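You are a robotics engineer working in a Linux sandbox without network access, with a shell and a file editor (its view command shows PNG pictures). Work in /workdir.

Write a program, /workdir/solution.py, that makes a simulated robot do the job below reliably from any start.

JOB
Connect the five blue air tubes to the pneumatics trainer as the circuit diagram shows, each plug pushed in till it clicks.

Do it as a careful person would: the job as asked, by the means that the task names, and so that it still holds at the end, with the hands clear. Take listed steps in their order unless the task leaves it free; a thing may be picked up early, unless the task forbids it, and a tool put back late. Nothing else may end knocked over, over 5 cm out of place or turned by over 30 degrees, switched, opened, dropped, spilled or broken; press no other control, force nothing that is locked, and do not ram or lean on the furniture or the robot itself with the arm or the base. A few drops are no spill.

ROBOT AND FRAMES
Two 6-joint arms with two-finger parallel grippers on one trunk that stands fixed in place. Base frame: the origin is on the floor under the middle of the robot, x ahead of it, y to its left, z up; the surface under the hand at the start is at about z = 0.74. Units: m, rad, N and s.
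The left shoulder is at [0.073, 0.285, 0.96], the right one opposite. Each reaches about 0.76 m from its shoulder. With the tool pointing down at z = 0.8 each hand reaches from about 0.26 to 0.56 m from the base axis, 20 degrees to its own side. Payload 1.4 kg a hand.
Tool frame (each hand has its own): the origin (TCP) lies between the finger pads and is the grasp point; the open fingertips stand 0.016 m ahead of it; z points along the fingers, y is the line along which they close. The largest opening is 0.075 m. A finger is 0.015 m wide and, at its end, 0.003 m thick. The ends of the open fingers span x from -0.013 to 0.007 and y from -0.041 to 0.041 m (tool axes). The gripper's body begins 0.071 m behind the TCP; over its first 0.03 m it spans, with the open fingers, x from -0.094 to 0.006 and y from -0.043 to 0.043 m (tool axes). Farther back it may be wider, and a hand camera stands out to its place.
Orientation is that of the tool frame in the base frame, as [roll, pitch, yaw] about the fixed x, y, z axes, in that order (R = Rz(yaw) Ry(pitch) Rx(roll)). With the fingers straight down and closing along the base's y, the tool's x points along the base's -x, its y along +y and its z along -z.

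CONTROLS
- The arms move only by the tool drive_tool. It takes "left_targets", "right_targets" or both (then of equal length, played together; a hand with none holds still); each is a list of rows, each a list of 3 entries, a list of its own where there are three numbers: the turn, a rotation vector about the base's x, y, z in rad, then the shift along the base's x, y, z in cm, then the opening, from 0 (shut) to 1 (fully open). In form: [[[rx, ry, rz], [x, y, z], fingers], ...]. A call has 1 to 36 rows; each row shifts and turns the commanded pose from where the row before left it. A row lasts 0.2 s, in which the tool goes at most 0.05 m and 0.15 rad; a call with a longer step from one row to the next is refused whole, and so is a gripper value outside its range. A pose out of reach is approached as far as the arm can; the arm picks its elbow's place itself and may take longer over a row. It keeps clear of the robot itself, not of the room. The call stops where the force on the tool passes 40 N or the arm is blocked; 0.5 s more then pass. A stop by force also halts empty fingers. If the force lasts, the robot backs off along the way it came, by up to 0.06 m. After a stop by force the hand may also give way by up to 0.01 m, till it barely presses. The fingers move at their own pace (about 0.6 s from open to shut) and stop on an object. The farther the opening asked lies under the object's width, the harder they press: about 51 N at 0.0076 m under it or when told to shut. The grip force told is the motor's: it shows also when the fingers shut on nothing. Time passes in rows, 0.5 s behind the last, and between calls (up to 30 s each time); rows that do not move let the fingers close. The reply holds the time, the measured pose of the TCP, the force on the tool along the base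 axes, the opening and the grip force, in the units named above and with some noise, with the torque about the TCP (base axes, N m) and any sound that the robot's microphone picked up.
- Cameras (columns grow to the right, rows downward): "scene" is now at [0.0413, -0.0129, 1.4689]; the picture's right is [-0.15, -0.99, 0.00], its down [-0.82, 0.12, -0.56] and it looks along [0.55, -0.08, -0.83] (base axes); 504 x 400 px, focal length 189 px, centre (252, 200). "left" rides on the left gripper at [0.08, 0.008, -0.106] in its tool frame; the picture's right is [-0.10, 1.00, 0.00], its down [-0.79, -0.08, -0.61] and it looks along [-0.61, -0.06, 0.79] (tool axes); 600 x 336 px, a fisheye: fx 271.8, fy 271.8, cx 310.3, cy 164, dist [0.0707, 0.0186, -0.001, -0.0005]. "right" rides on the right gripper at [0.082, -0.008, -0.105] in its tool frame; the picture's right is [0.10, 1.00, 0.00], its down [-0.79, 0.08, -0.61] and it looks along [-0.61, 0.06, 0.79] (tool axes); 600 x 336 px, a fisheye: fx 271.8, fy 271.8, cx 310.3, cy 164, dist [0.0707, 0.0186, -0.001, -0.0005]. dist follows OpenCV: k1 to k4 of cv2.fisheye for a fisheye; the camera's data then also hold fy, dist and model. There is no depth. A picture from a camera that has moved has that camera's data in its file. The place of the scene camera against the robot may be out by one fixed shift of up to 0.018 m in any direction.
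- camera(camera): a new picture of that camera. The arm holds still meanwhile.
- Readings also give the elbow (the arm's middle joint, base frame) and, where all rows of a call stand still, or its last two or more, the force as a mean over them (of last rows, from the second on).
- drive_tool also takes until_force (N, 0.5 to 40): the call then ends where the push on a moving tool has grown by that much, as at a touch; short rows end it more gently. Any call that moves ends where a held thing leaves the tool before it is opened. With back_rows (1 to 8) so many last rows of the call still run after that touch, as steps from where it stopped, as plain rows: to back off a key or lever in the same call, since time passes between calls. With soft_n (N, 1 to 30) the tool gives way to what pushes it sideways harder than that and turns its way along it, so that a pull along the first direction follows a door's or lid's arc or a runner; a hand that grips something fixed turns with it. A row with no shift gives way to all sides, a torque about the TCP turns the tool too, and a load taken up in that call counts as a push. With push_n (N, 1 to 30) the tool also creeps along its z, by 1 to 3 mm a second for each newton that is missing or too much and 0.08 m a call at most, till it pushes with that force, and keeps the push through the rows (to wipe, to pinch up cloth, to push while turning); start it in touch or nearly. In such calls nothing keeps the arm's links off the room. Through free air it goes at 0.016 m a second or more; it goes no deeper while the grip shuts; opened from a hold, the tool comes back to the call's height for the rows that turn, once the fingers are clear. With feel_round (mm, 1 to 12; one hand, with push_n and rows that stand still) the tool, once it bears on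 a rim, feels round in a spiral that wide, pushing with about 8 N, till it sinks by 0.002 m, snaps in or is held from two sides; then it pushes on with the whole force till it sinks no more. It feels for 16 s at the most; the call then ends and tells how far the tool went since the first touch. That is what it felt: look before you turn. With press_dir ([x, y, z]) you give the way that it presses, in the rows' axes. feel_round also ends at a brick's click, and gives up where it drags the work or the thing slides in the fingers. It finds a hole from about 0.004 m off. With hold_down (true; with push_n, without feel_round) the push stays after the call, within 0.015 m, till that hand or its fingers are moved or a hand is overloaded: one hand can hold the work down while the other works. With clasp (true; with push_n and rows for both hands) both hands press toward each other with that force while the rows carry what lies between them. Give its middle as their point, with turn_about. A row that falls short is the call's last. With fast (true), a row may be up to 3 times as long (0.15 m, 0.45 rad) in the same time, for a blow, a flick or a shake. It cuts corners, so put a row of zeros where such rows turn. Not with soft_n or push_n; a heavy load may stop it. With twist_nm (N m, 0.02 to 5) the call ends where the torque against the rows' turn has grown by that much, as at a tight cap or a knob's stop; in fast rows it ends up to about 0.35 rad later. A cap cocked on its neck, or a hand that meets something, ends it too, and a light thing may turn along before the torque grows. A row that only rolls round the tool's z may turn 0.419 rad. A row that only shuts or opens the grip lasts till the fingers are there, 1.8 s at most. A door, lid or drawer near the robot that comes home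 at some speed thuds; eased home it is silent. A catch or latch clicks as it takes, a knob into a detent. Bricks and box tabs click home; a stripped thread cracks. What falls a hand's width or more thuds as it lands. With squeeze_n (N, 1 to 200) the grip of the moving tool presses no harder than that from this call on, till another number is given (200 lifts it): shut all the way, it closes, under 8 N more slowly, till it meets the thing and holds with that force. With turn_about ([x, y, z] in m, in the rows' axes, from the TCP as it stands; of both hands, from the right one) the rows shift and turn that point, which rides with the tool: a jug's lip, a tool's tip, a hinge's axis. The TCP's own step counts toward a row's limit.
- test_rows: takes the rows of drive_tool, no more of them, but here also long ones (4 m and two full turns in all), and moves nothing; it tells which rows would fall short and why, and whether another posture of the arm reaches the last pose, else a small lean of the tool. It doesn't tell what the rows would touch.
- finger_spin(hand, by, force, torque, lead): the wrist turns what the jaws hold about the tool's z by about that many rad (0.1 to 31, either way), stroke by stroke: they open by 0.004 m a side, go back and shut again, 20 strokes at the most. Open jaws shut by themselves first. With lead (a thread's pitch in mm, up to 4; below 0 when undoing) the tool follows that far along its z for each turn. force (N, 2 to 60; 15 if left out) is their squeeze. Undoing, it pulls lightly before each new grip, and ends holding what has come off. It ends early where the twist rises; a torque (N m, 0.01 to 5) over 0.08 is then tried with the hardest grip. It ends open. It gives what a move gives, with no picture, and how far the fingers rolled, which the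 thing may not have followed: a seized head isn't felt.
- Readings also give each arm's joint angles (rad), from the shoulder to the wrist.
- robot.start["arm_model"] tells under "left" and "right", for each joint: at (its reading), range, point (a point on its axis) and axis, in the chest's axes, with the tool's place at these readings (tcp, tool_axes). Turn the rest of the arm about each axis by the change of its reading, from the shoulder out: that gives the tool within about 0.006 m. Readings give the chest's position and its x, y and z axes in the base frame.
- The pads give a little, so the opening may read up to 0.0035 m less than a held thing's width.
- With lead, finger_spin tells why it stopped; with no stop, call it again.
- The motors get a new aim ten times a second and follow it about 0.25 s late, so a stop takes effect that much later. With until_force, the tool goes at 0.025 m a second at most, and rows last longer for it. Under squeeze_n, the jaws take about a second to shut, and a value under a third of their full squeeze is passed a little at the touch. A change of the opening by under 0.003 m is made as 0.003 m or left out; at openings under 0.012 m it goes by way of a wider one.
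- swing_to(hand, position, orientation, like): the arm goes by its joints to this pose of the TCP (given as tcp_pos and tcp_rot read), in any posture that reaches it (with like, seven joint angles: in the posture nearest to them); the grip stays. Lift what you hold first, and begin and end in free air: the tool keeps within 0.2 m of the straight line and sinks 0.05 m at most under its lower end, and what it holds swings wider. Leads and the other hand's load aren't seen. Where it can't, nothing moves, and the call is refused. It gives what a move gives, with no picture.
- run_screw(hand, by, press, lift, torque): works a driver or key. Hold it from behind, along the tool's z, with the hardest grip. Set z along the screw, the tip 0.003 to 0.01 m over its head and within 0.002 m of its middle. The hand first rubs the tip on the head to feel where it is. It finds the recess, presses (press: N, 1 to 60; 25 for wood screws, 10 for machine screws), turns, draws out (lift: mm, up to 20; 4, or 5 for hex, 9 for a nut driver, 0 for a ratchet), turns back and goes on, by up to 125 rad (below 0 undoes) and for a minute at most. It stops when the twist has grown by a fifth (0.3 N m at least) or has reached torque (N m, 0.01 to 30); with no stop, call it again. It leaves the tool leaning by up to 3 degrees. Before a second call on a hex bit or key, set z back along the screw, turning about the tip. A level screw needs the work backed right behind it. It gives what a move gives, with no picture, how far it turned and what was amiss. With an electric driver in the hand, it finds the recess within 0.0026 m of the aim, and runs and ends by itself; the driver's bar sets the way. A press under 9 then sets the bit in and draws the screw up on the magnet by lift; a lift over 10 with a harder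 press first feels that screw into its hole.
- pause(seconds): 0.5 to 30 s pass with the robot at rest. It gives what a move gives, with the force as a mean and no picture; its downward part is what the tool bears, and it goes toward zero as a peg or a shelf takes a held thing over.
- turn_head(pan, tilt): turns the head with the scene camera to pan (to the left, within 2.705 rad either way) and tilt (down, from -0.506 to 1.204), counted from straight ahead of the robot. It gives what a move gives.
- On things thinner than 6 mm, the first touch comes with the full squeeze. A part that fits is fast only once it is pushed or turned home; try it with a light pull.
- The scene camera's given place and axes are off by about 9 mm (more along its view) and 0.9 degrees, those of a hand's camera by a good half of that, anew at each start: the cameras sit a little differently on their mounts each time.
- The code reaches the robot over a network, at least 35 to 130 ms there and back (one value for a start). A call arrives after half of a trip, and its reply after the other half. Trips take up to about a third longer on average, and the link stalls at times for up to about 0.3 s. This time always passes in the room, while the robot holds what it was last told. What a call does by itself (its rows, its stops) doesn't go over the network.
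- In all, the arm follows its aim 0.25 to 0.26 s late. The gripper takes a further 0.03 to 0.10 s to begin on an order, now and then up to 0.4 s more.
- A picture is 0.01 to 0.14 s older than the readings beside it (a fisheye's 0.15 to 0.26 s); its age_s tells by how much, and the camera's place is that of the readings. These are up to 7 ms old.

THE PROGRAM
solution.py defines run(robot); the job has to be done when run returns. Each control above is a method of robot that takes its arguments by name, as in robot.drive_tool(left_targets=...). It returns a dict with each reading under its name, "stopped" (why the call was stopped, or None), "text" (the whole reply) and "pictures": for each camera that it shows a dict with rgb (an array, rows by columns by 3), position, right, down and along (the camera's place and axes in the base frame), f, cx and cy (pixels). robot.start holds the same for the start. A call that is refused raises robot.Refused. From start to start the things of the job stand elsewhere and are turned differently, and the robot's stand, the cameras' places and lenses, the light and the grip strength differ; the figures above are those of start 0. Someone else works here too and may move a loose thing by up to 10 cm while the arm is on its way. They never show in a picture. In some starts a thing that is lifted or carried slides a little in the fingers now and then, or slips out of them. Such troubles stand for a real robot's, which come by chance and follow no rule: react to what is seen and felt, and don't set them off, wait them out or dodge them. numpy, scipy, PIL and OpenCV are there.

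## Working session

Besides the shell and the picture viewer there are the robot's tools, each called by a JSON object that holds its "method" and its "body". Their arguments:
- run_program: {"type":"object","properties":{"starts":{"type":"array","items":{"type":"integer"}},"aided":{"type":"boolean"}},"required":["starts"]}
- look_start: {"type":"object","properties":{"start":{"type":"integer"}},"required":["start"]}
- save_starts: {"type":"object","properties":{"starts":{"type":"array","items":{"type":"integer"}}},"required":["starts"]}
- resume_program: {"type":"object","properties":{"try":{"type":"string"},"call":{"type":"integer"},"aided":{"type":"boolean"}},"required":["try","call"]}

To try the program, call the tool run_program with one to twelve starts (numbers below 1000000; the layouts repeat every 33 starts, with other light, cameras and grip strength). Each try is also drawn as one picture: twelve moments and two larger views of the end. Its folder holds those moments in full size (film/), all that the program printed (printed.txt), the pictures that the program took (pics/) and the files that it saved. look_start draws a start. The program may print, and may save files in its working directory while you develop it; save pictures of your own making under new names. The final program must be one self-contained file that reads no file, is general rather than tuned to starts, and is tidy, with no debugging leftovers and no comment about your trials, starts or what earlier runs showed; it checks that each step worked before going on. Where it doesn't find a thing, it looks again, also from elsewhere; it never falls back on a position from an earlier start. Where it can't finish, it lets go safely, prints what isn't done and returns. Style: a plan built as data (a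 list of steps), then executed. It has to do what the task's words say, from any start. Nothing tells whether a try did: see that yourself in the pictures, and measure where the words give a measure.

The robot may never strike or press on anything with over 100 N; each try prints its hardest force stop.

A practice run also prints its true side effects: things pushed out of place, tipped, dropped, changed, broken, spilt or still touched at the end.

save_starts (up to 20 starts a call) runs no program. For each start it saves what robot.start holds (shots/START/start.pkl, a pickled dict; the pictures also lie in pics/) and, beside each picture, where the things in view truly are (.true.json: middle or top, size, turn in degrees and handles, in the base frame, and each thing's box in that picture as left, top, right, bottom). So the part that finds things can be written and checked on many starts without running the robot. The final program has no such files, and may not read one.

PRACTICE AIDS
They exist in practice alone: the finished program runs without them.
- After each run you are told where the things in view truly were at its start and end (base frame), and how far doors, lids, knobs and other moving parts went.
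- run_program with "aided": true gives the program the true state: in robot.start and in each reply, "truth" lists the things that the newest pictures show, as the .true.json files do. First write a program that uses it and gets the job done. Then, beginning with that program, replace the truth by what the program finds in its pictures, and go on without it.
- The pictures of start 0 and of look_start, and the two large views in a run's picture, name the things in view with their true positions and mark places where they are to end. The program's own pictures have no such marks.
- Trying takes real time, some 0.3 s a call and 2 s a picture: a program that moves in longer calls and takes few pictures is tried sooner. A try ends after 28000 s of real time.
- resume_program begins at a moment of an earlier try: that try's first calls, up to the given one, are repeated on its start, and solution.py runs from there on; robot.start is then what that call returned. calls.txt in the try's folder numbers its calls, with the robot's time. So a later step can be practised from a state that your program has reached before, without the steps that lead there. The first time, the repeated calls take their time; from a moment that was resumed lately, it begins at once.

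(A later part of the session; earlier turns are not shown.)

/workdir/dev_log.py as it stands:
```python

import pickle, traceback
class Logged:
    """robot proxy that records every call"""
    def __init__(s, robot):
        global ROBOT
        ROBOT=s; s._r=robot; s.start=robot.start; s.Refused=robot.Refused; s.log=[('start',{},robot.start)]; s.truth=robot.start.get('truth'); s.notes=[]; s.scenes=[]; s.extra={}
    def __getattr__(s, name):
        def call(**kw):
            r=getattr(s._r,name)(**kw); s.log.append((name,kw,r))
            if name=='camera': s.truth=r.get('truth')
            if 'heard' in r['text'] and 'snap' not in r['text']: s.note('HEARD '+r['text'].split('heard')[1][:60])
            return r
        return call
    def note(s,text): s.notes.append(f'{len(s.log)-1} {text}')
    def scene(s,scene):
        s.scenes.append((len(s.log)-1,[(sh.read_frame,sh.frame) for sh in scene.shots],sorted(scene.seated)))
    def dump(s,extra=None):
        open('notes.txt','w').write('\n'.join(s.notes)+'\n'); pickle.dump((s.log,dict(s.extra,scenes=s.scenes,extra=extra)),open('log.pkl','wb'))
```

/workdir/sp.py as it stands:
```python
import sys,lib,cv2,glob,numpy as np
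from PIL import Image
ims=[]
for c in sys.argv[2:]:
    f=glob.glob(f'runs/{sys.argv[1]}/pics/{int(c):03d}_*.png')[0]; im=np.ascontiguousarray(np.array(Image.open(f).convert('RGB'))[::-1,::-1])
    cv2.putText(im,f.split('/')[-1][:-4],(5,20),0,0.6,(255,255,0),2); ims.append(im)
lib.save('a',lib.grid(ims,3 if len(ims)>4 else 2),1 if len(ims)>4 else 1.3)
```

View /workdir/v/b.png

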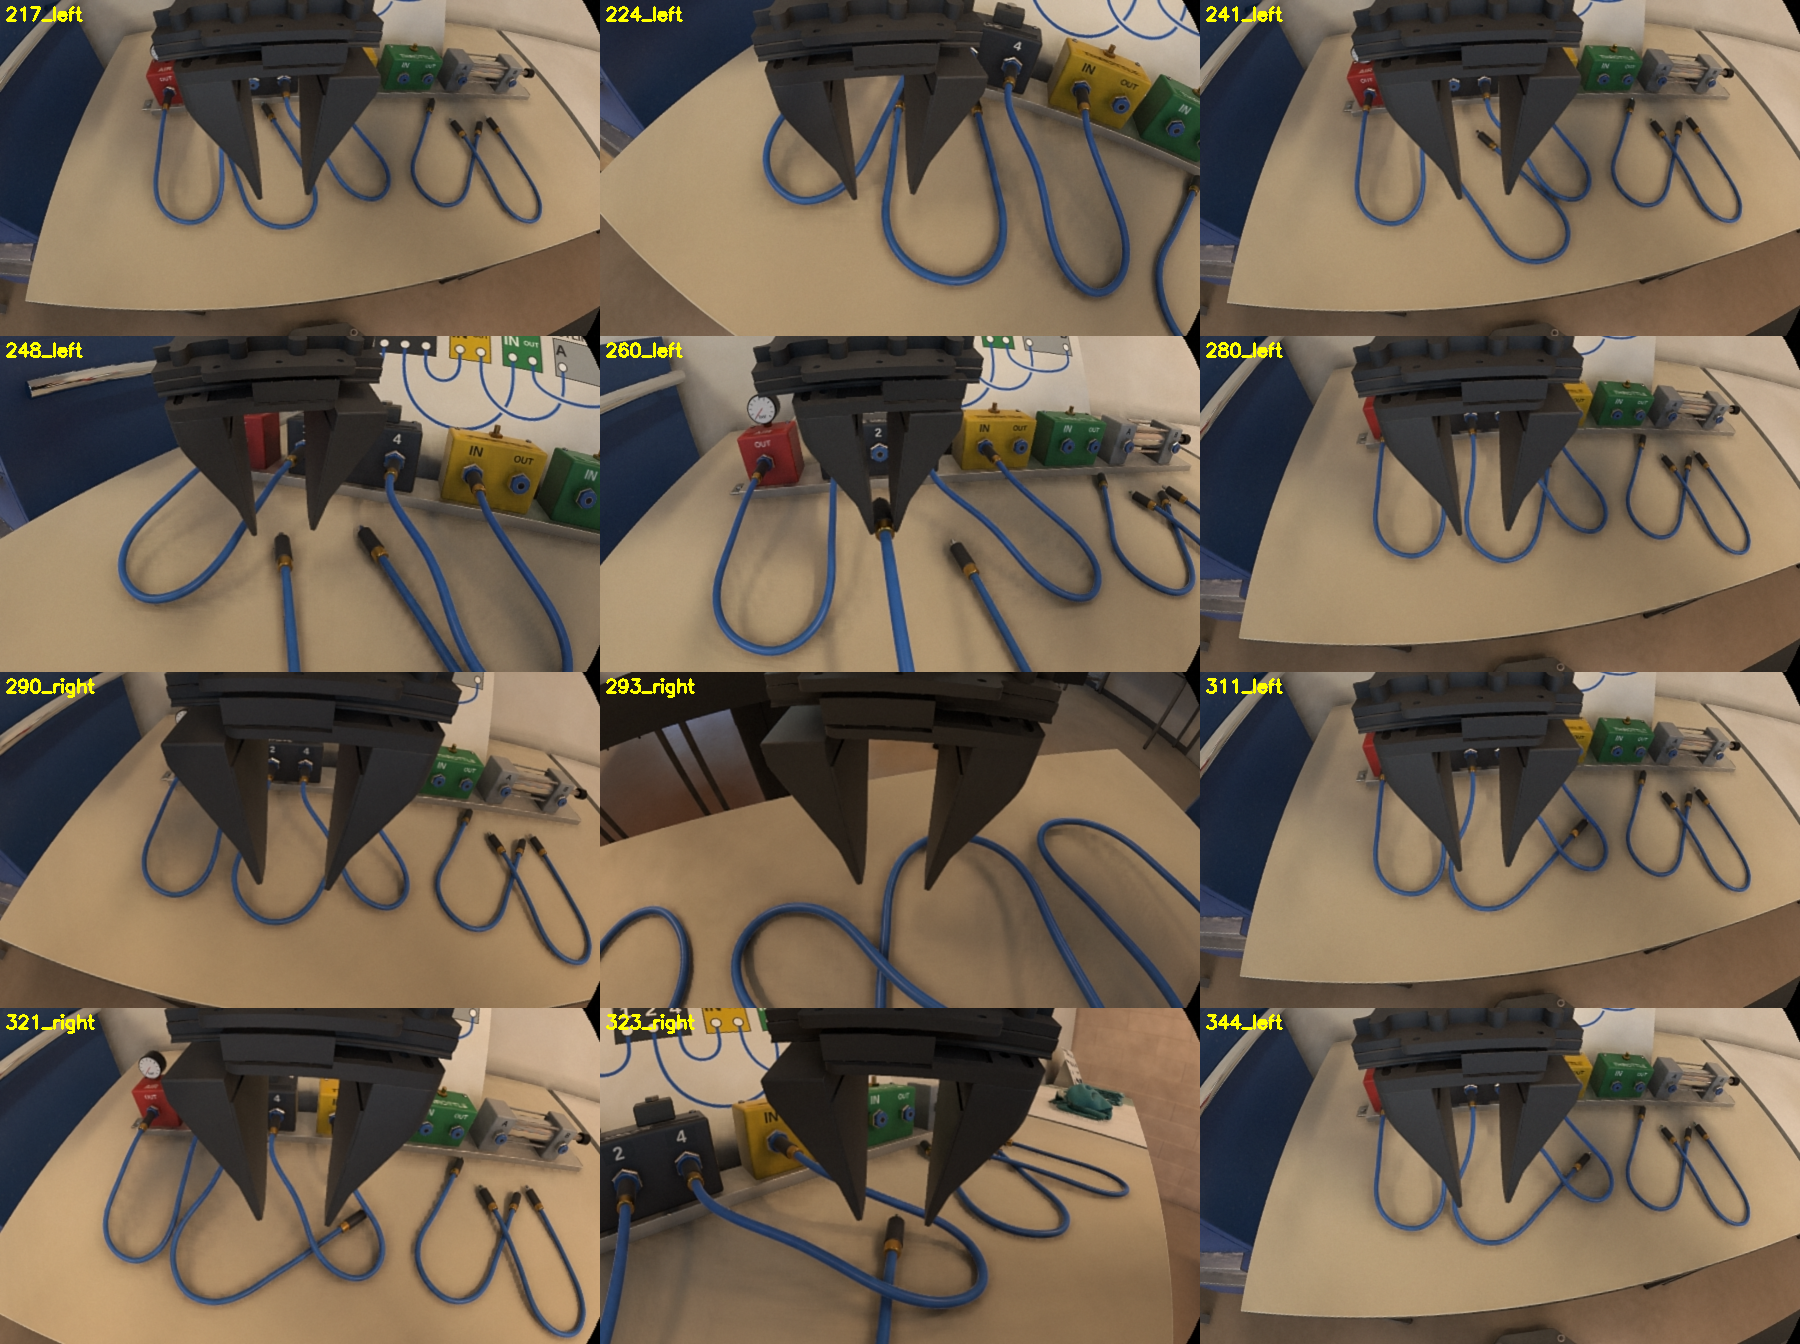

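View /workdir/v/c.png

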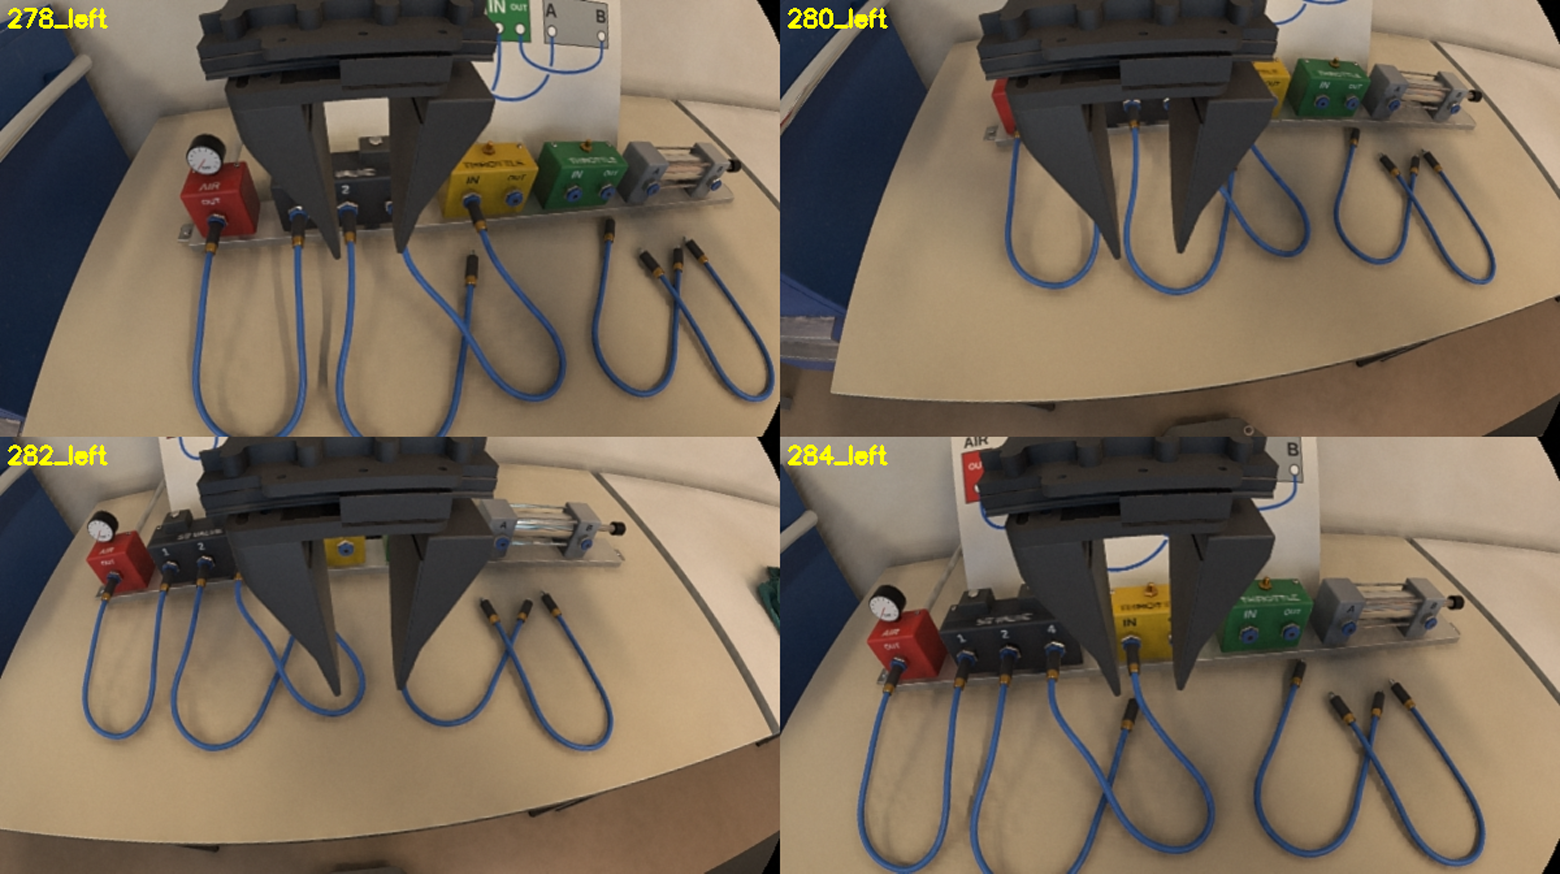

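View /workdir/v/a.png

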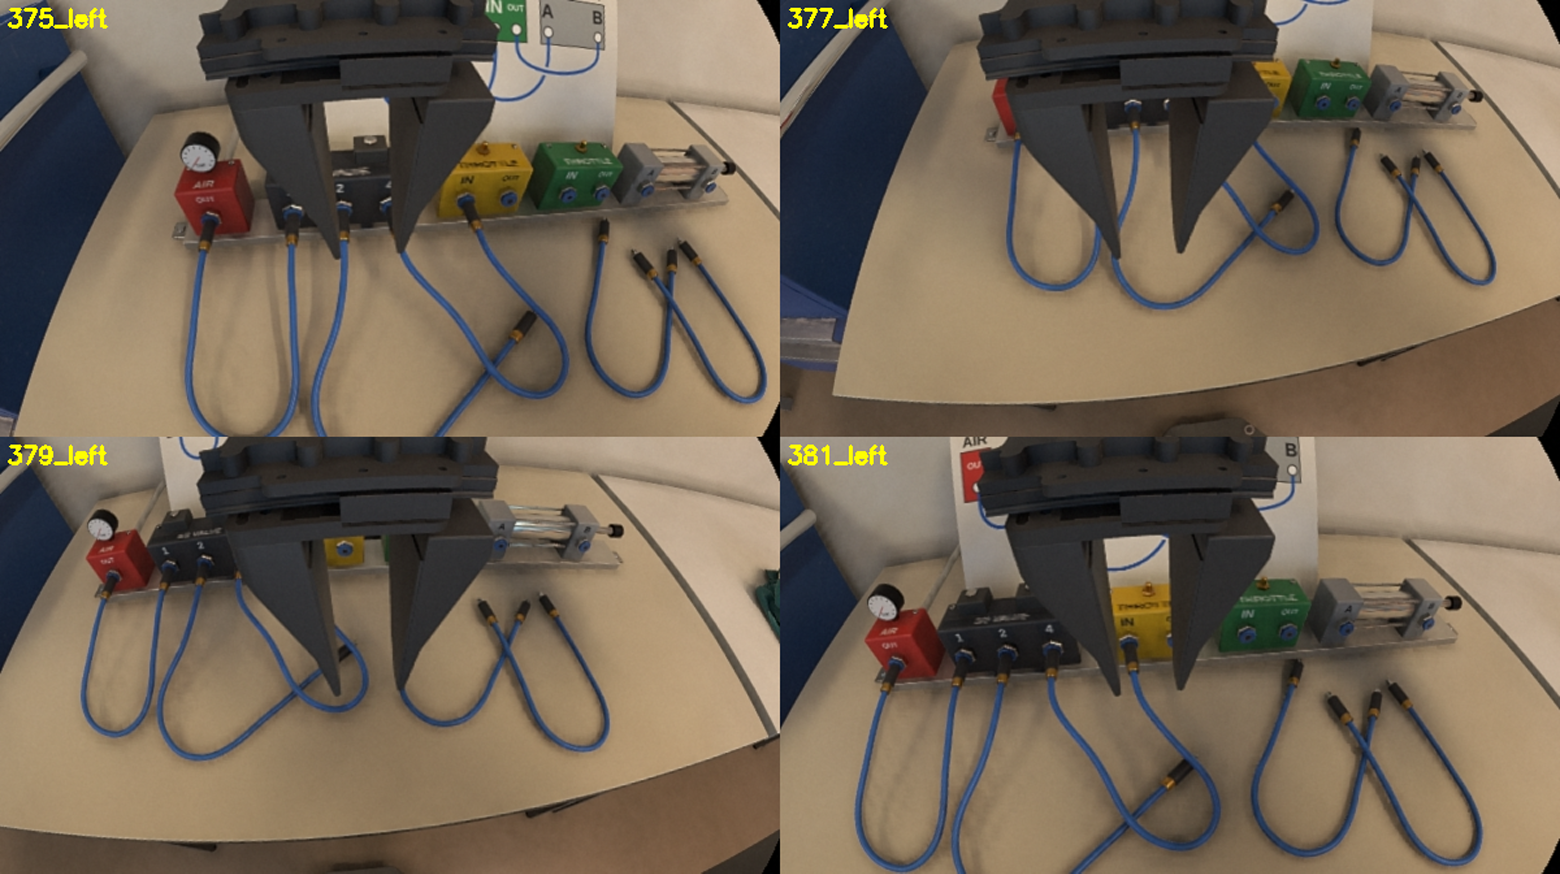

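```bash
cd /workdir; R=057_start1417; sed -n 284,303p runs/$R/calls.txt | cut -c1-260; cat cold.sh mkcold.py dev_cold.py; cat nt.sh
```

```text
284 377.4 s camera
285 378.7 s drive_tool
286 380.1 s drive_tool
287 381.5 s drive_tool
288 382.7 s drive_tool
289 383.5 s drive_tool
290 384.5 s drive_tool
291 385.4 s drive_tool
292 386.4 s drive_tool
293 387.5 s drive_tool
294 388.5 s drive_tool
295 391.1 s drive_tool
296 392.1 s drive_tool
297 393.3 s drive_tool
298 394.5 s drive_tool
299 395.5 s drive_tool
300 399.5 s drive_tool
301 402.9 s drive_tool
302 402.9 s camera
303 405.0 s drive_tool
#!/bin/bash
# ./cold.sh START "seated" NSTEPS [extra python]
cd /workdir; ./build.sh dev_log.py dev_cold.py; echo "COLD=($1,[$2],$3); $4" >> solution.py
"""mkcold.py RUN PIC seated : job state for an unlogged run, from its pictures up to PIC -> cold_START.pkl"""
import sys,pickle,types,glob,io,numpy as np,lib
m=types.ModuleType('sol'); sys.modules['sol']=m
exec(compile(open('core.py').read(),'sol','exec'),m.__dict__); globals().update({k:v for k,v in vars(m).items() if not k.startswith('_')})
m.debug=lambda *a:None
def load(f):
    p=lib.loadpic(f)
    if 'dist' in p: p['dist']=np.array(p['dist'])
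    return p
def feed(job,f,gap):
    arm=job.arms['right' in f]; p=load(f)
    arm.read=Camera(p).read_frame@inverse(arm.camera_in_tool); arm.angles=arm.chain.solve(arm.read)[0]; arm.gap=gap
    arm.robot=types.SimpleNamespace(camera=lambda camera:{'pictures':{camera:p}}); job.busy=arm
    return arm
def cold(run):
    start=pickle.load(open(f"shots/{run.split('start')[1]}/start.pkl",'rb'))
    job=Job(types.SimpleNamespace(start=start)); F=sorted(glob.glob(f'runs/{run}/pics/*.png'),key=lambda f:int(f.split('/')[-1].split('_')[0]))[3:]
    job.calibration=Calibration(find_trainer(Shot(load(F[0]))),{a.side:a.chain.usual for a in job.arms})
    for a in job.arms: a.calibration=job.calibration
    back={}
    for k,f in enumerate(F[1:15]):
        arm=feed(job,f,0.075); shot=job.study(arm); back[arm]=np.maximum(back.get(arm,0),shot.rgb.mean(-1))
        tips=find_fingertips(shot,back[arm],arm.camera_in_tool)
        if tips is not None: job.calibration.add_fingertips(arm.side,shot,arm.camera_in_tool,tips)
        if k in (6,13): job.calibration.realign(job.studies,job.landmarks())
    job.circuit=[(0,1),(2,6),(3,4),(5,8),(7,9)]; job.studies=[]
    return job,F[15:]
def dump(job,name):
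    job.robot='R'
    for a in job.arms: a.robot='R'
    class P(pickle.Pickler):
        def persistent_id(s,o):
            if isinstance(o,str) and o=='R': return 'robot'
            if isinstance(o,np.ndarray) and o.size>50000: return 'none'
    P(open(name,'wb')).dump((job,{}))
if __name__=='__main__':
    job,F=cold(sys.argv[1]); print(job.calibration.values[:8].round(4),[len(s.landmarks) for s in job.calibration.sightings],list(job.calibration.fingertips))
    dump(job,f"cold_{sys.argv[1].split('start')[1]}.pkl")

def run(robot):
    global JOB
    robot=Logged(robot)
    class U(pickle.Unpickler):
        def persistent_load(s,k): return robot if k=='robot' else None
        def find_class(s,mod,name): return globals()[name] if mod=='sol' else super().find_class(mod,name)
    job,_=U(open(f'/workdir/cold_{COLD[0]}.pkl','rb')).load(); JOB=job; job.seated=set(COLD[1]); job.busy=None
    robot.log[0]=('start',{},pickle.load(open(f'/workdir/shots/{COLD[0]}/start.pkl','rb')))
    try:
        for a in job.arms:
            r=robot.pause(seconds=0.5); a._note(r); a.play=np.zeros(6); a.opening=min(a.gap/FULL_OPENING,1); a.command=hand_pose([0.27,0.42*a.sign,1.0],0.0)
            a._note(robot.swing_to(hand=a.side,position=[0.27,0.42*a.sign,1.0],orientation=[np.pi,0,np.pi],like=list(r[a.side+'_joint angles'])))
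            debug('sync',difference(a.command,a.read)*1e3)
        for step in connecting_steps(job)[:COLD[2]]+leaving_steps(job): execute(step,robot)
        robot.camera(camera='scene')
    except Exception: debug(traceback.format_exc()); print(traceback.format_exc()[-400:])
    finally: print('calls',len(robot.log),job.seated); robot.dump(JOB.calibration.values)
#!/bin/bash
# nt.sh RUN FROM TO : condensed notes
awk -v a=${2:-0} -v b=${3:-99999} '$1>=a && $1<=b' runs/$1/notes.txt | grep -vE "approach|lag|at grasp|closed 0|refit|held 0|probe|pulse 22.*True|partner ok|certainty [1-9][0-9]\.|diagram" | cut -c1-${4:-170}
```

{"method": "save_starts", "body": {"starts": [1417]}}

```text
shots/1417: start.pkl, pics/000_scene.true.json, pics/000_right.true.json, pics/000_left.true.json
```

```bash
cd /workdir; export OMP_NUM_THREADS=1 OPENBLAS_NUM_THREADS=1; python3 mkcold.py 057_start1417 && ./cold.sh 1417 "0,1,3,4,2" 1 "ATTEMPTS=3"; cat src/9_debug.py; sed -n 243,252p runs/057_start1417/calls.txt
```

```text
[ 0.5395  0.2536  0.7837 -0.0038  0.1585 -0.269   0.1121  0.0244] [14, 11, 9, 14, 12, 8, 13, 12, 11, 6, 14, 12, 11, 13] ['left']


ROBOT = None
def debug(*items):
    with np.printoptions(suppress=True, precision=3, linewidth=200):
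        text=' '.join(str(np.array(i) if isinstance(i, list) and i and isinstance(i[0], (float, np.floating)) else (round(float(i), 4) if isinstance(i, (float, np.floating)) else (i.round(1) if isinstance(i,np.ndarray) and i.dtype.kind=='f' and abs(i).max()>1.01 else i))) for i in items)
    if ROBOT is None: print(text)
    else: ROBOT.note(text)
def true_plugs():
    return [t for t in (getattr(ROBOT,'truth',None) or []) if t['name']=='tube plug']
def debug_error(frame):
    T=true_plugs()
    if not T: return None
    t=min(T,key=lambda t:np.linalg.norm(t['centre']-frame[:3,3]))
    return np.r_[(frame[:3,3]-t['centre'])*1e3,(np.degrees(np.arctan2(frame[1,0],frame[0,0]))-t['yaw'])%180-90,np.degrees(np.arcsin(frame[2,0])),t['tilt']-90]
def debug_scene(scene):
    if ROBOT is not None: ROBOT.scene(scene)
def debug_partner(scene,seated,plug):
    T=true_plugs()
    if len(T)%2 or not T: return plug
    i=int(np.argmin([np.linalg.norm(t['centre']-seated.centre) for t in T])); c=np.array(T[i^1]['centre'])
    right=min(scene.loose,key=lambda p:np.linalg.norm(p.centre-c),default=None)
    if right is None or np.linalg.norm(right.centre-c)>0.012: debug('PARTNER NOT FOUND',c); return plug
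    debug('partner','ok' if right is plug else 'WRONG',(c-seated.centre)*1e3,np.degrees(right.yaw))
    return right
JOB=None
def debug_job(job):
    global JOB
    JOB=job
VOTES=[]
def debug_votes(v):
    k=v.argmax(); VOTES.append((round(float(v[k]),1),round(float(v[abs(np.arange(len(v))-k)>10].max()),1),int(k-150))); debug('votes',VOTES[-1])
243 306.6 s camera
244 308.7 s drive_tool
245 308.8 s camera
246 311.1 s drive_tool
247 311.2 s camera
248 313.3 s drive_tool
249 313.3 s camera
250 321.0 s drive_tool
251 324.8 s drive_tool
252 324.8 s camera
```

```bash
cd /workdir; export OMP_NUM_THREADS=1 OPENBLAS_NUM_THREADS=1; python3 - <<'E'
s=open('mkcold.py').read()
s=s.replace("for k,f in enumerate(F[1:15]):","n1=next(k for k,f in enumerate(F) if 'right' in f); n2=next(k for k,f in enumerate(F) if k>n1 and 'left' in f)\n    for k,f in enumerate(F[1:n2]):").replace("if k in (6,13)","print(f[-13:],tips is not None and np.round(tips,1).tolist())\n        if k in (n1-2,n2-2)").replace("F[15:]","F[n2:]")
open('mkcold.py','w').write(s)
E
python3 mkcold.py 057_start1417; grep -n "def find_fingertips" -A48 src/1_calib.py; python3 sp.py 057_start1417 28 30 33 35 37 40 42 45 23
```

```text
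/008_left.png False
/011_left.png [[248.6, 146.1], [384.6, 133.4]]
/013_left.png [[248.6, 146.1], [384.6, 133.4]]
/016_left.png [[248.6, 146.0], [384.6, 133.4]]
/018_left.png [[248.6, 146.0], [384.6, 133.4]]
/020_left.png [[248.6, 146.0], [384.6, 133.4]]
/023_left.png [[248.6, 146.0], [384.6, 133.5]]
028_right.png False
030_right.png False
033_right.png False
035_right.png False
037_right.png False
040_right.png False
042_right.png False
045_right.png [[226.7, 114.3], [384.6, 128.4]]
[ 0.5397  0.2543  0.7839 -0.002   0.1586 -0.269   0.112   0.0244] [14, 11, 9, 14, 12, 8, 13, 12, 11, 6, 14, 12, 11, 13, 7] ['left', 'right']
61:def find_fingertips(shot, backdrop, camera_in_tool):
62-    """Pixels of both open fingertips in a grey picture, or None."""
63-    tips = []
64-    for side in (-1, 1):
65-        tip = shot.pixels(FINGERTIP * [1, side, 1], camera_in_tool)
66-        outline = shot.pixels(FINGER_OUTLINE * [1, side, 1], camera_in_tool) - tip
67-        fine = np.zeros((21 * 8, 21 * 8), np.uint8)
68-        cv2.fillPoly(fine, [np.round((outline + [10.5, 7.5]) * 8 - 0.5).astype(np.int32)], 255)
69-        wedge = cv2.resize(fine, (21, 21), interpolation=cv2.INTER_AREA).astype(np.float32)
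70-        corner = np.round(tip).astype(int) - 60
71-        window = backdrop[corner[1]:corner[1] + 121, corner[0]:corner[0] + 121]
72-        match = cv2.matchTemplate(-window, wedge, cv2.TM_CCOEFF_NORMED)
73-        places = peaks(match, match > 0.88, 15)
74-        if not len(places):
75-            return None
76-        tips.append(corner + places[0] + [10, 7])
77-    return np.array(tips)
78-
79-
80-def associate(expected, covariance, found, odds):
81-    """The likeliest joint matching of landmarks to detections: its log odds and index pairs."""
82-    count = len(expected)
83-    each = np.arange(count)
84-
85-    def gains(mean, spread, free):
86-        blocks = spread.reshape(count, 2, count, 2)[each, :, each, :] + 1e-6 * np.eye(2)
87-        gap = found[None] - mean.reshape(count, 1, 2)
88-        distance = np.einsum("nmi,nij,nmj->nm", gap, np.linalg.inv(blocks), gap)
89-        gain = odds - 0.5 * (distance + np.log(abs(np.linalg.det(blocks)))[:, None])
90-        return np.where(free & (distance < 14), gain, -np.inf)
91-
92-    def grow(i, j):
93-        mean, spread, free = expected.ravel(), covariance, np.isfinite(odds)
94-        total, pairs = first[i, j], []
95-        while True:
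96-            pairs.append((i, j))
97-            free[i], free[:, j] = False, False
98-            rows = slice(2 * i, 2 * i + 2)
99-            weight = spread[:, rows] @ np.linalg.inv(spread[rows, rows])
100-            mean, spread = mean + weight @ (found[j] - mean[rows]), spread - weight @ spread[rows]
101-            gain = gains(mean, spread, free)
102-            i, j = np.unravel_index(gain.argmax(), gain.shape)
103-            if gain[i, j] < 0:
104-                return total, pairs
105-            total += gain[i, j]
106-
107-    first = gains(expected.ravel(), covariance, np.isfinite(odds))
108-    seeds = np.argwhere(np.isfinite(first))
109-    seeds = seeds[np.argsort(-first[tuple(seeds.T)])[:50]]
```

View /workdir/v/a.png

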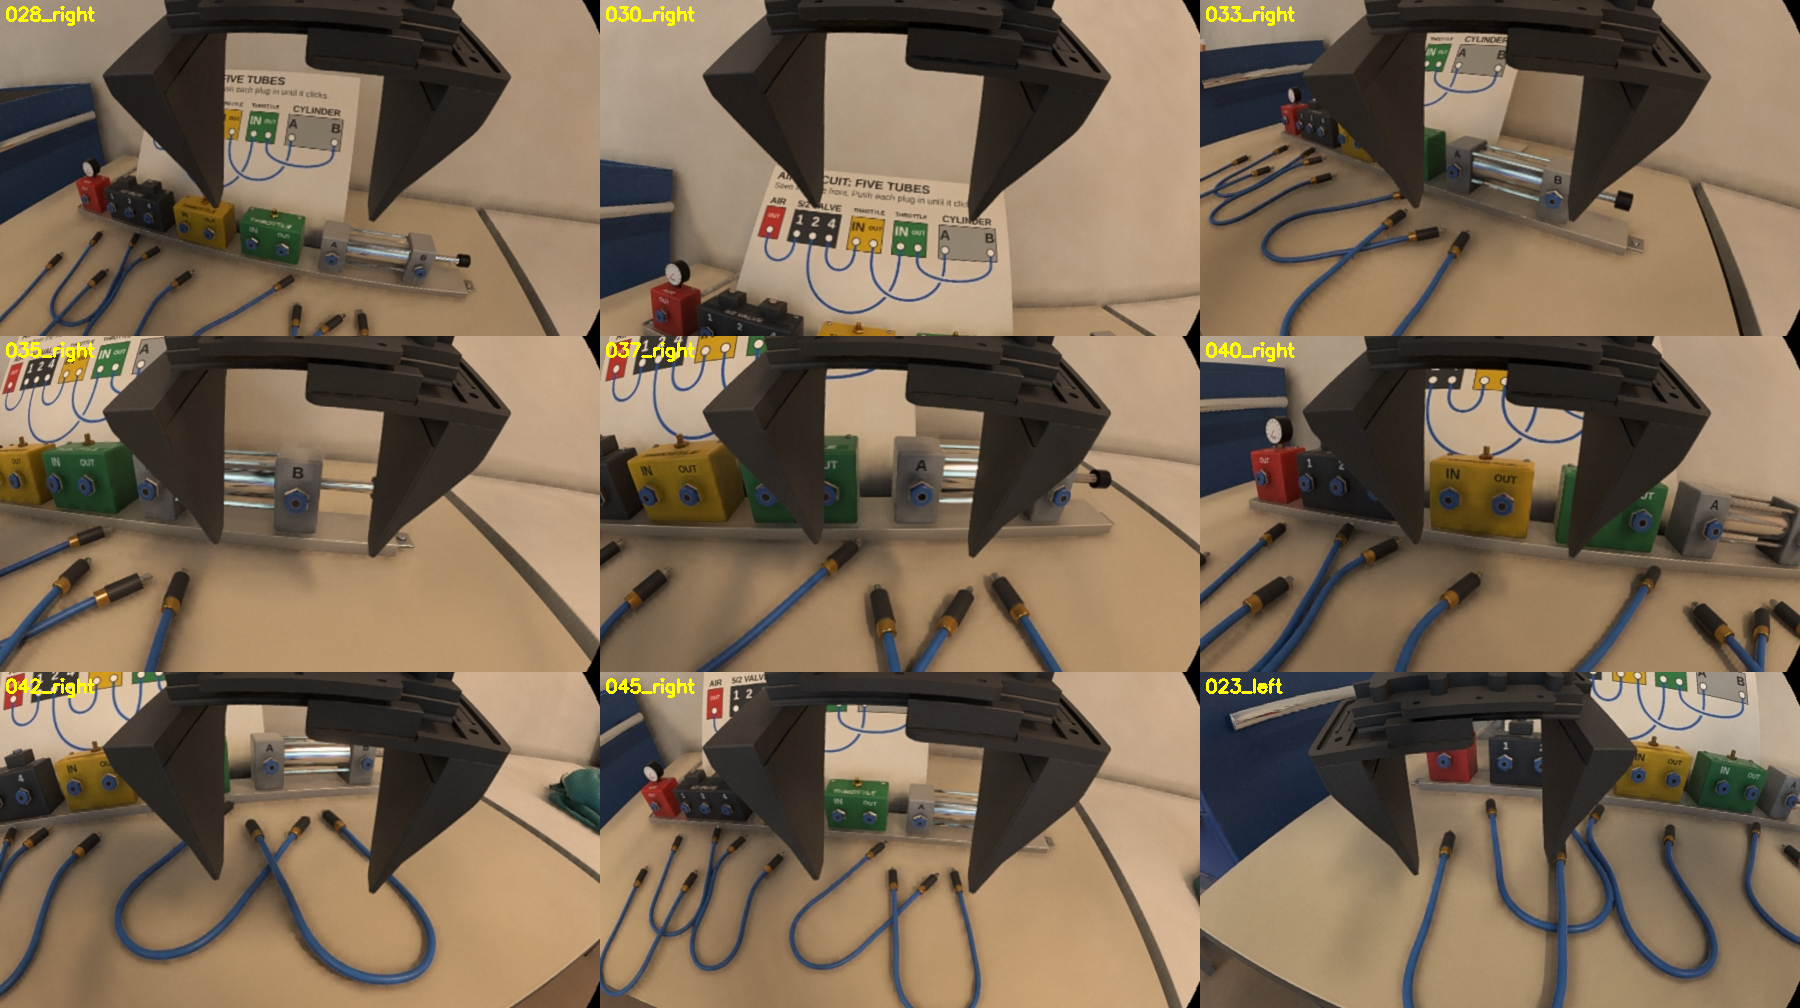

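```bash
cd /workdir; export OMP_NUM_THREADS=1 OPENBLAS_NUM_THREADS=1; ./cold.sh 1417 "0,1,3,4,2" 1 "ATTEMPTS=3"; sed -n 1,60p src/0_base.py | grep -n "FINGER" ; sed -n 1,60p src/1_calib.py | grep -n FINGER; grep -n "def add_fingertips" -A22 src/1_calib.py
```

```text
45:FINGERTIP = np.array([0.005, 0.0398, 0.016])
46:FINGER_OUTLINE = np.array([[0.0055, 0.0454, -0.0114], [0.0055, 0.0407, 0.016],
50:FINGER_FRONT = ([-0.06, -0.035, -0.01, 0.0085, 0.016], [-0.094, -0.046, -0.024, -0.0125, -0.005])
51:FINGER_THICKNESS = ([-0.062, -0.03, -0.008, 0.016], [0.025, 0.012, 0.004, 0.003])
253:    def add_fingertips(self, side, shot, camera_in_tool, tips):
254-        self.fingertips[side] = (shot, camera_in_tool, tips)
255-        self._solve()
256-
257-    def play(self, sighting):
258-        """How far each joint stood off the model when the picture was taken."""
259-        if not sighting.landmarks:
260-            return np.zeros(6)
261-        residual, slope, noise = self._term(sighting)
262-        joints = slope[:, self.ARMS[sighting.side][:6]]
263-        return sighting.slack ** 2 * (joints.T @ np.linalg.solve(noise, residual))
264-
265-    def place(self, shot):
266-        """Give a picture its best known camera pose."""
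267-        side, posture = shot.sighting.side, shot.sighting.posture
268-        shot.frame = self.bend(side, posture, self.play(shot.sighting)) @ shot.read_frame @ self.mount(side)
269-
270-    def _detect(self, shot, wanted):
271-        """Detected pixels, and the log odds that each shows each wanted landmark."""
272-        found, colours = find_ports(shot, self.trainer)
273-        same_kind = (np.arange(len(wanted)) < len(PORTS))[:, None].repeat(len(found), 1)
274-        if wanted[len(PORTS):].any():
275-            dots, dot_colours = find_dots(shot, self.board)
```

{"method": "resume_program", "body": {"try": "057_start1417", "call": 242, "aided": true}}

```text
start 1417: the program ran to its end; ended at 462 s after 98 calls; force stops 0; side effects: none; picture: runs/059_start1417/film.png
truly, at the start (base frame, m): blue air tube middle [0.318, 0.143, 0.746]; tube plug middle [0.42, 0.207, 0.746], turned -79.0 degrees; tube plug middle [0.428, 0.103, 0.747], turned -88.0 degrees; blue air tube middle [0.411, 0.112, 0.744]; tube plug middle [0.498, 0.183, 0.746], turned -73.0 degrees; tube plug middle [0.525, 0.112, 0.746], turned -69.0 degrees; blue air tube middle [0.392, 0.027, 0.744]; tube plug middle [0.51, 0.06, 0.746], turned -111.0 degrees; tube plug middle [0.48, -0.019, 0.746], turned -111.0 degrees; blue air tube middle [0.41, -0.135, 0.744]; tube plug middle [0.522, -0.161, 0.746], turned -125.0 degrees; tube plug middle [0.47, -0.235, 0.746], turned -128.0 degrees; blue air tube middle [0.369, -0.243, 0.745]; tube plug middle [0.471, -0.187, 0.747], turned -83.0 degrees; tube plug middle [0.477, -0.271, 0.746], turned -81.0 degrees
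truly, at the end (base frame, m): blue air tube middle [0.424, 0.215, 0.766]; tube plug middle [0.529, 0.255, 0.785], turned -90.0 degrees; tube plug middle [0.529, 0.175, 0.784], turned -89.0 degrees; blue air tube middle [0.394, 0.105, 0.758]; tube plug middle [0.528, 0.129, 0.784], turned -88.0 degrees; tube plug middle [0.425, -0.018, 0.765], turned -138.0 degrees; blue air tube middle [0.432, 0.014, 0.765]; tube plug middle [0.528, 0.084, 0.785], turned -88.0 degrees; tube plug middle [0.528, 0.012, 0.784], turned -88.0 degrees; blue air tube middle [0.41, -0.135, 0.744]; tube plug middle [0.522, -0.161, 0.746], turned -125.0 degrees; tube plug middle [0.47, -0.235, 0.746], turned -128.0 degrees; blue air tube middle [0.369, -0.243, 0.745]; tube plug middle [0.471, -0.187, 0.747], turned -83.0 degrees; tube plug middle [0.477, -0.271, 0.746], turned -81.0 degrees
While connecting valve 2 to green IN: the tube is caught
While connecting valve 2 to green IN: the tube is caught
Could not connect valve 2 to green IN: no plug could be brought in
calls 99 {0, 1, 2, 3, 4}
```

```bash
cd /workdir; cut -c1-200 runs/059_start1417/notes.txt | head -90; ls runs/059_start1417/film
```

```text
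2 sync [ 2.1  1.6 -0.3 12.6 -5.  -0.6]
4 sync [-0.9 -0.9 -0.2 -5.6 -0.   0.4]
12 certainty 40.0153
12 partner ok [ -34.1 -111.5  -37.9] -18.5788
12 options [('r', None, 0.056, 4.1), ('r', None, 0.064, 4.3), ('l', None, 0.064, 4.3), ('r', None, 0.064, 4.3), ('l', None, 0.056, 4.4)]
12 GRASP [2, 6] right None [-0.154 -0.199  0.005] 2.7373 0.0 -0.0 0.03 2.7813 (2, array([-0.04,  0.04,  0.  , -0.  ,  0.  , -0.58]))
21   approach [-1.6 -2.8 -3.9]
22 at grasp [-0.2  0.7  2.   3.7 -1.9 -6.4]
23 closed on tube 0.0054
24   lag [ 0.144 -0.759  0.959]
25   lag [-0.534 -0.288  0.12 ]
26   lag [-2.1 -1.2 -0.6]
27   lag [-2.4 -0.4 -0.3]
40 certainty 39.7308
40 partner ok [ -99.1 -142.5  -37.9] -49.6713
40 options [('r', 6, -0.014, 2.0), ('r', None, 0.048, 4.3), ('l', None, 0.048, 4.4), ('r', None, 0.048, 4.4), ('r', None, 0.062, 4.6)]
40 GRASP [2, 6] right 6 [-0.111 -0.269  0.006] -0.8669 0.45 -0.014 0.03 1.978 None
47 refit [-0.7  0.1  1.4] 0.5775 [0.681 0.885 1.   ] [-1.6 -0.8 -0.2 -0.  -0.8  0. ]
49   approach [ 0.2 -2.3 -2. ]
50 at grasp [ 1.1  1.   0.7  4.9 -8.   0.4]
51 closed 0.0105 [-1.3 -0.4 -0.2 -3.   0.5 -0.4]
52   lag [2.3 0.7 8.1]
53   lag [1.7 1.6 7.5]
54   lag [2.4 1.9 7.6]
55   lag [-1.6 -3.3  3.6]
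56   lag [-4.6 -8.5  1.9]
57   lag [ -8.2 -16.6  -1.3]
58   lag [-18.4 -27.9  -6.6]
59 TROUBLE the tube is caught
72 certainty 39.6266
72 partner ok [ -97.6 -142.4  -38.1] -48.032
72 options [('r', 6, -0.014, 5.2), ('r', None, 0.046, 7.3), ('l', None, 0.046, 7.4), ('l', None, -0.014, 7.5), ('r', None, -0.014, 7.5)]
72 GRASP [2, 6] right 6 [-0.11  -0.269  0.005] -0.8383 0.45 -0.01 0.03 3.7 None
79 refit [-0.7  0.4  1.5] 0.7048 [0.697 0.805 0.481] [-2.  -0.6  0.1  0.2 -0.5  0. ]
81   approach [ 0.613 -0.045  0.711]
82 at grasp [-0.1 -0.4  0.8 10.3 -5.8 -1.7]
83 closed 0.0105 [-0.1 -0.6 -0.4  8.  -3.1 -2.5]
84   lag [2.9 1.6 5.9]
85   lag [1.9 1.9 6.8]
86   lag [3.3 2.5 7.6]
87   lag [ 0.9 -0.3  3.5]
88   lag [-1.5 -3.3  3.2]
89   lag [-10.3 -14.7  -1.3]
90   lag [-18.8 -27.1  -5.9]
91 TROUBLE the tube is caught
00_0s.png
01_23s.png
02_49s.png
03_75s.png
04_97s.png
05_127s.png
06_161s.png
07_203s.png
08_253s.png
09_314s.png
10_397s.png
11_462s.png
```

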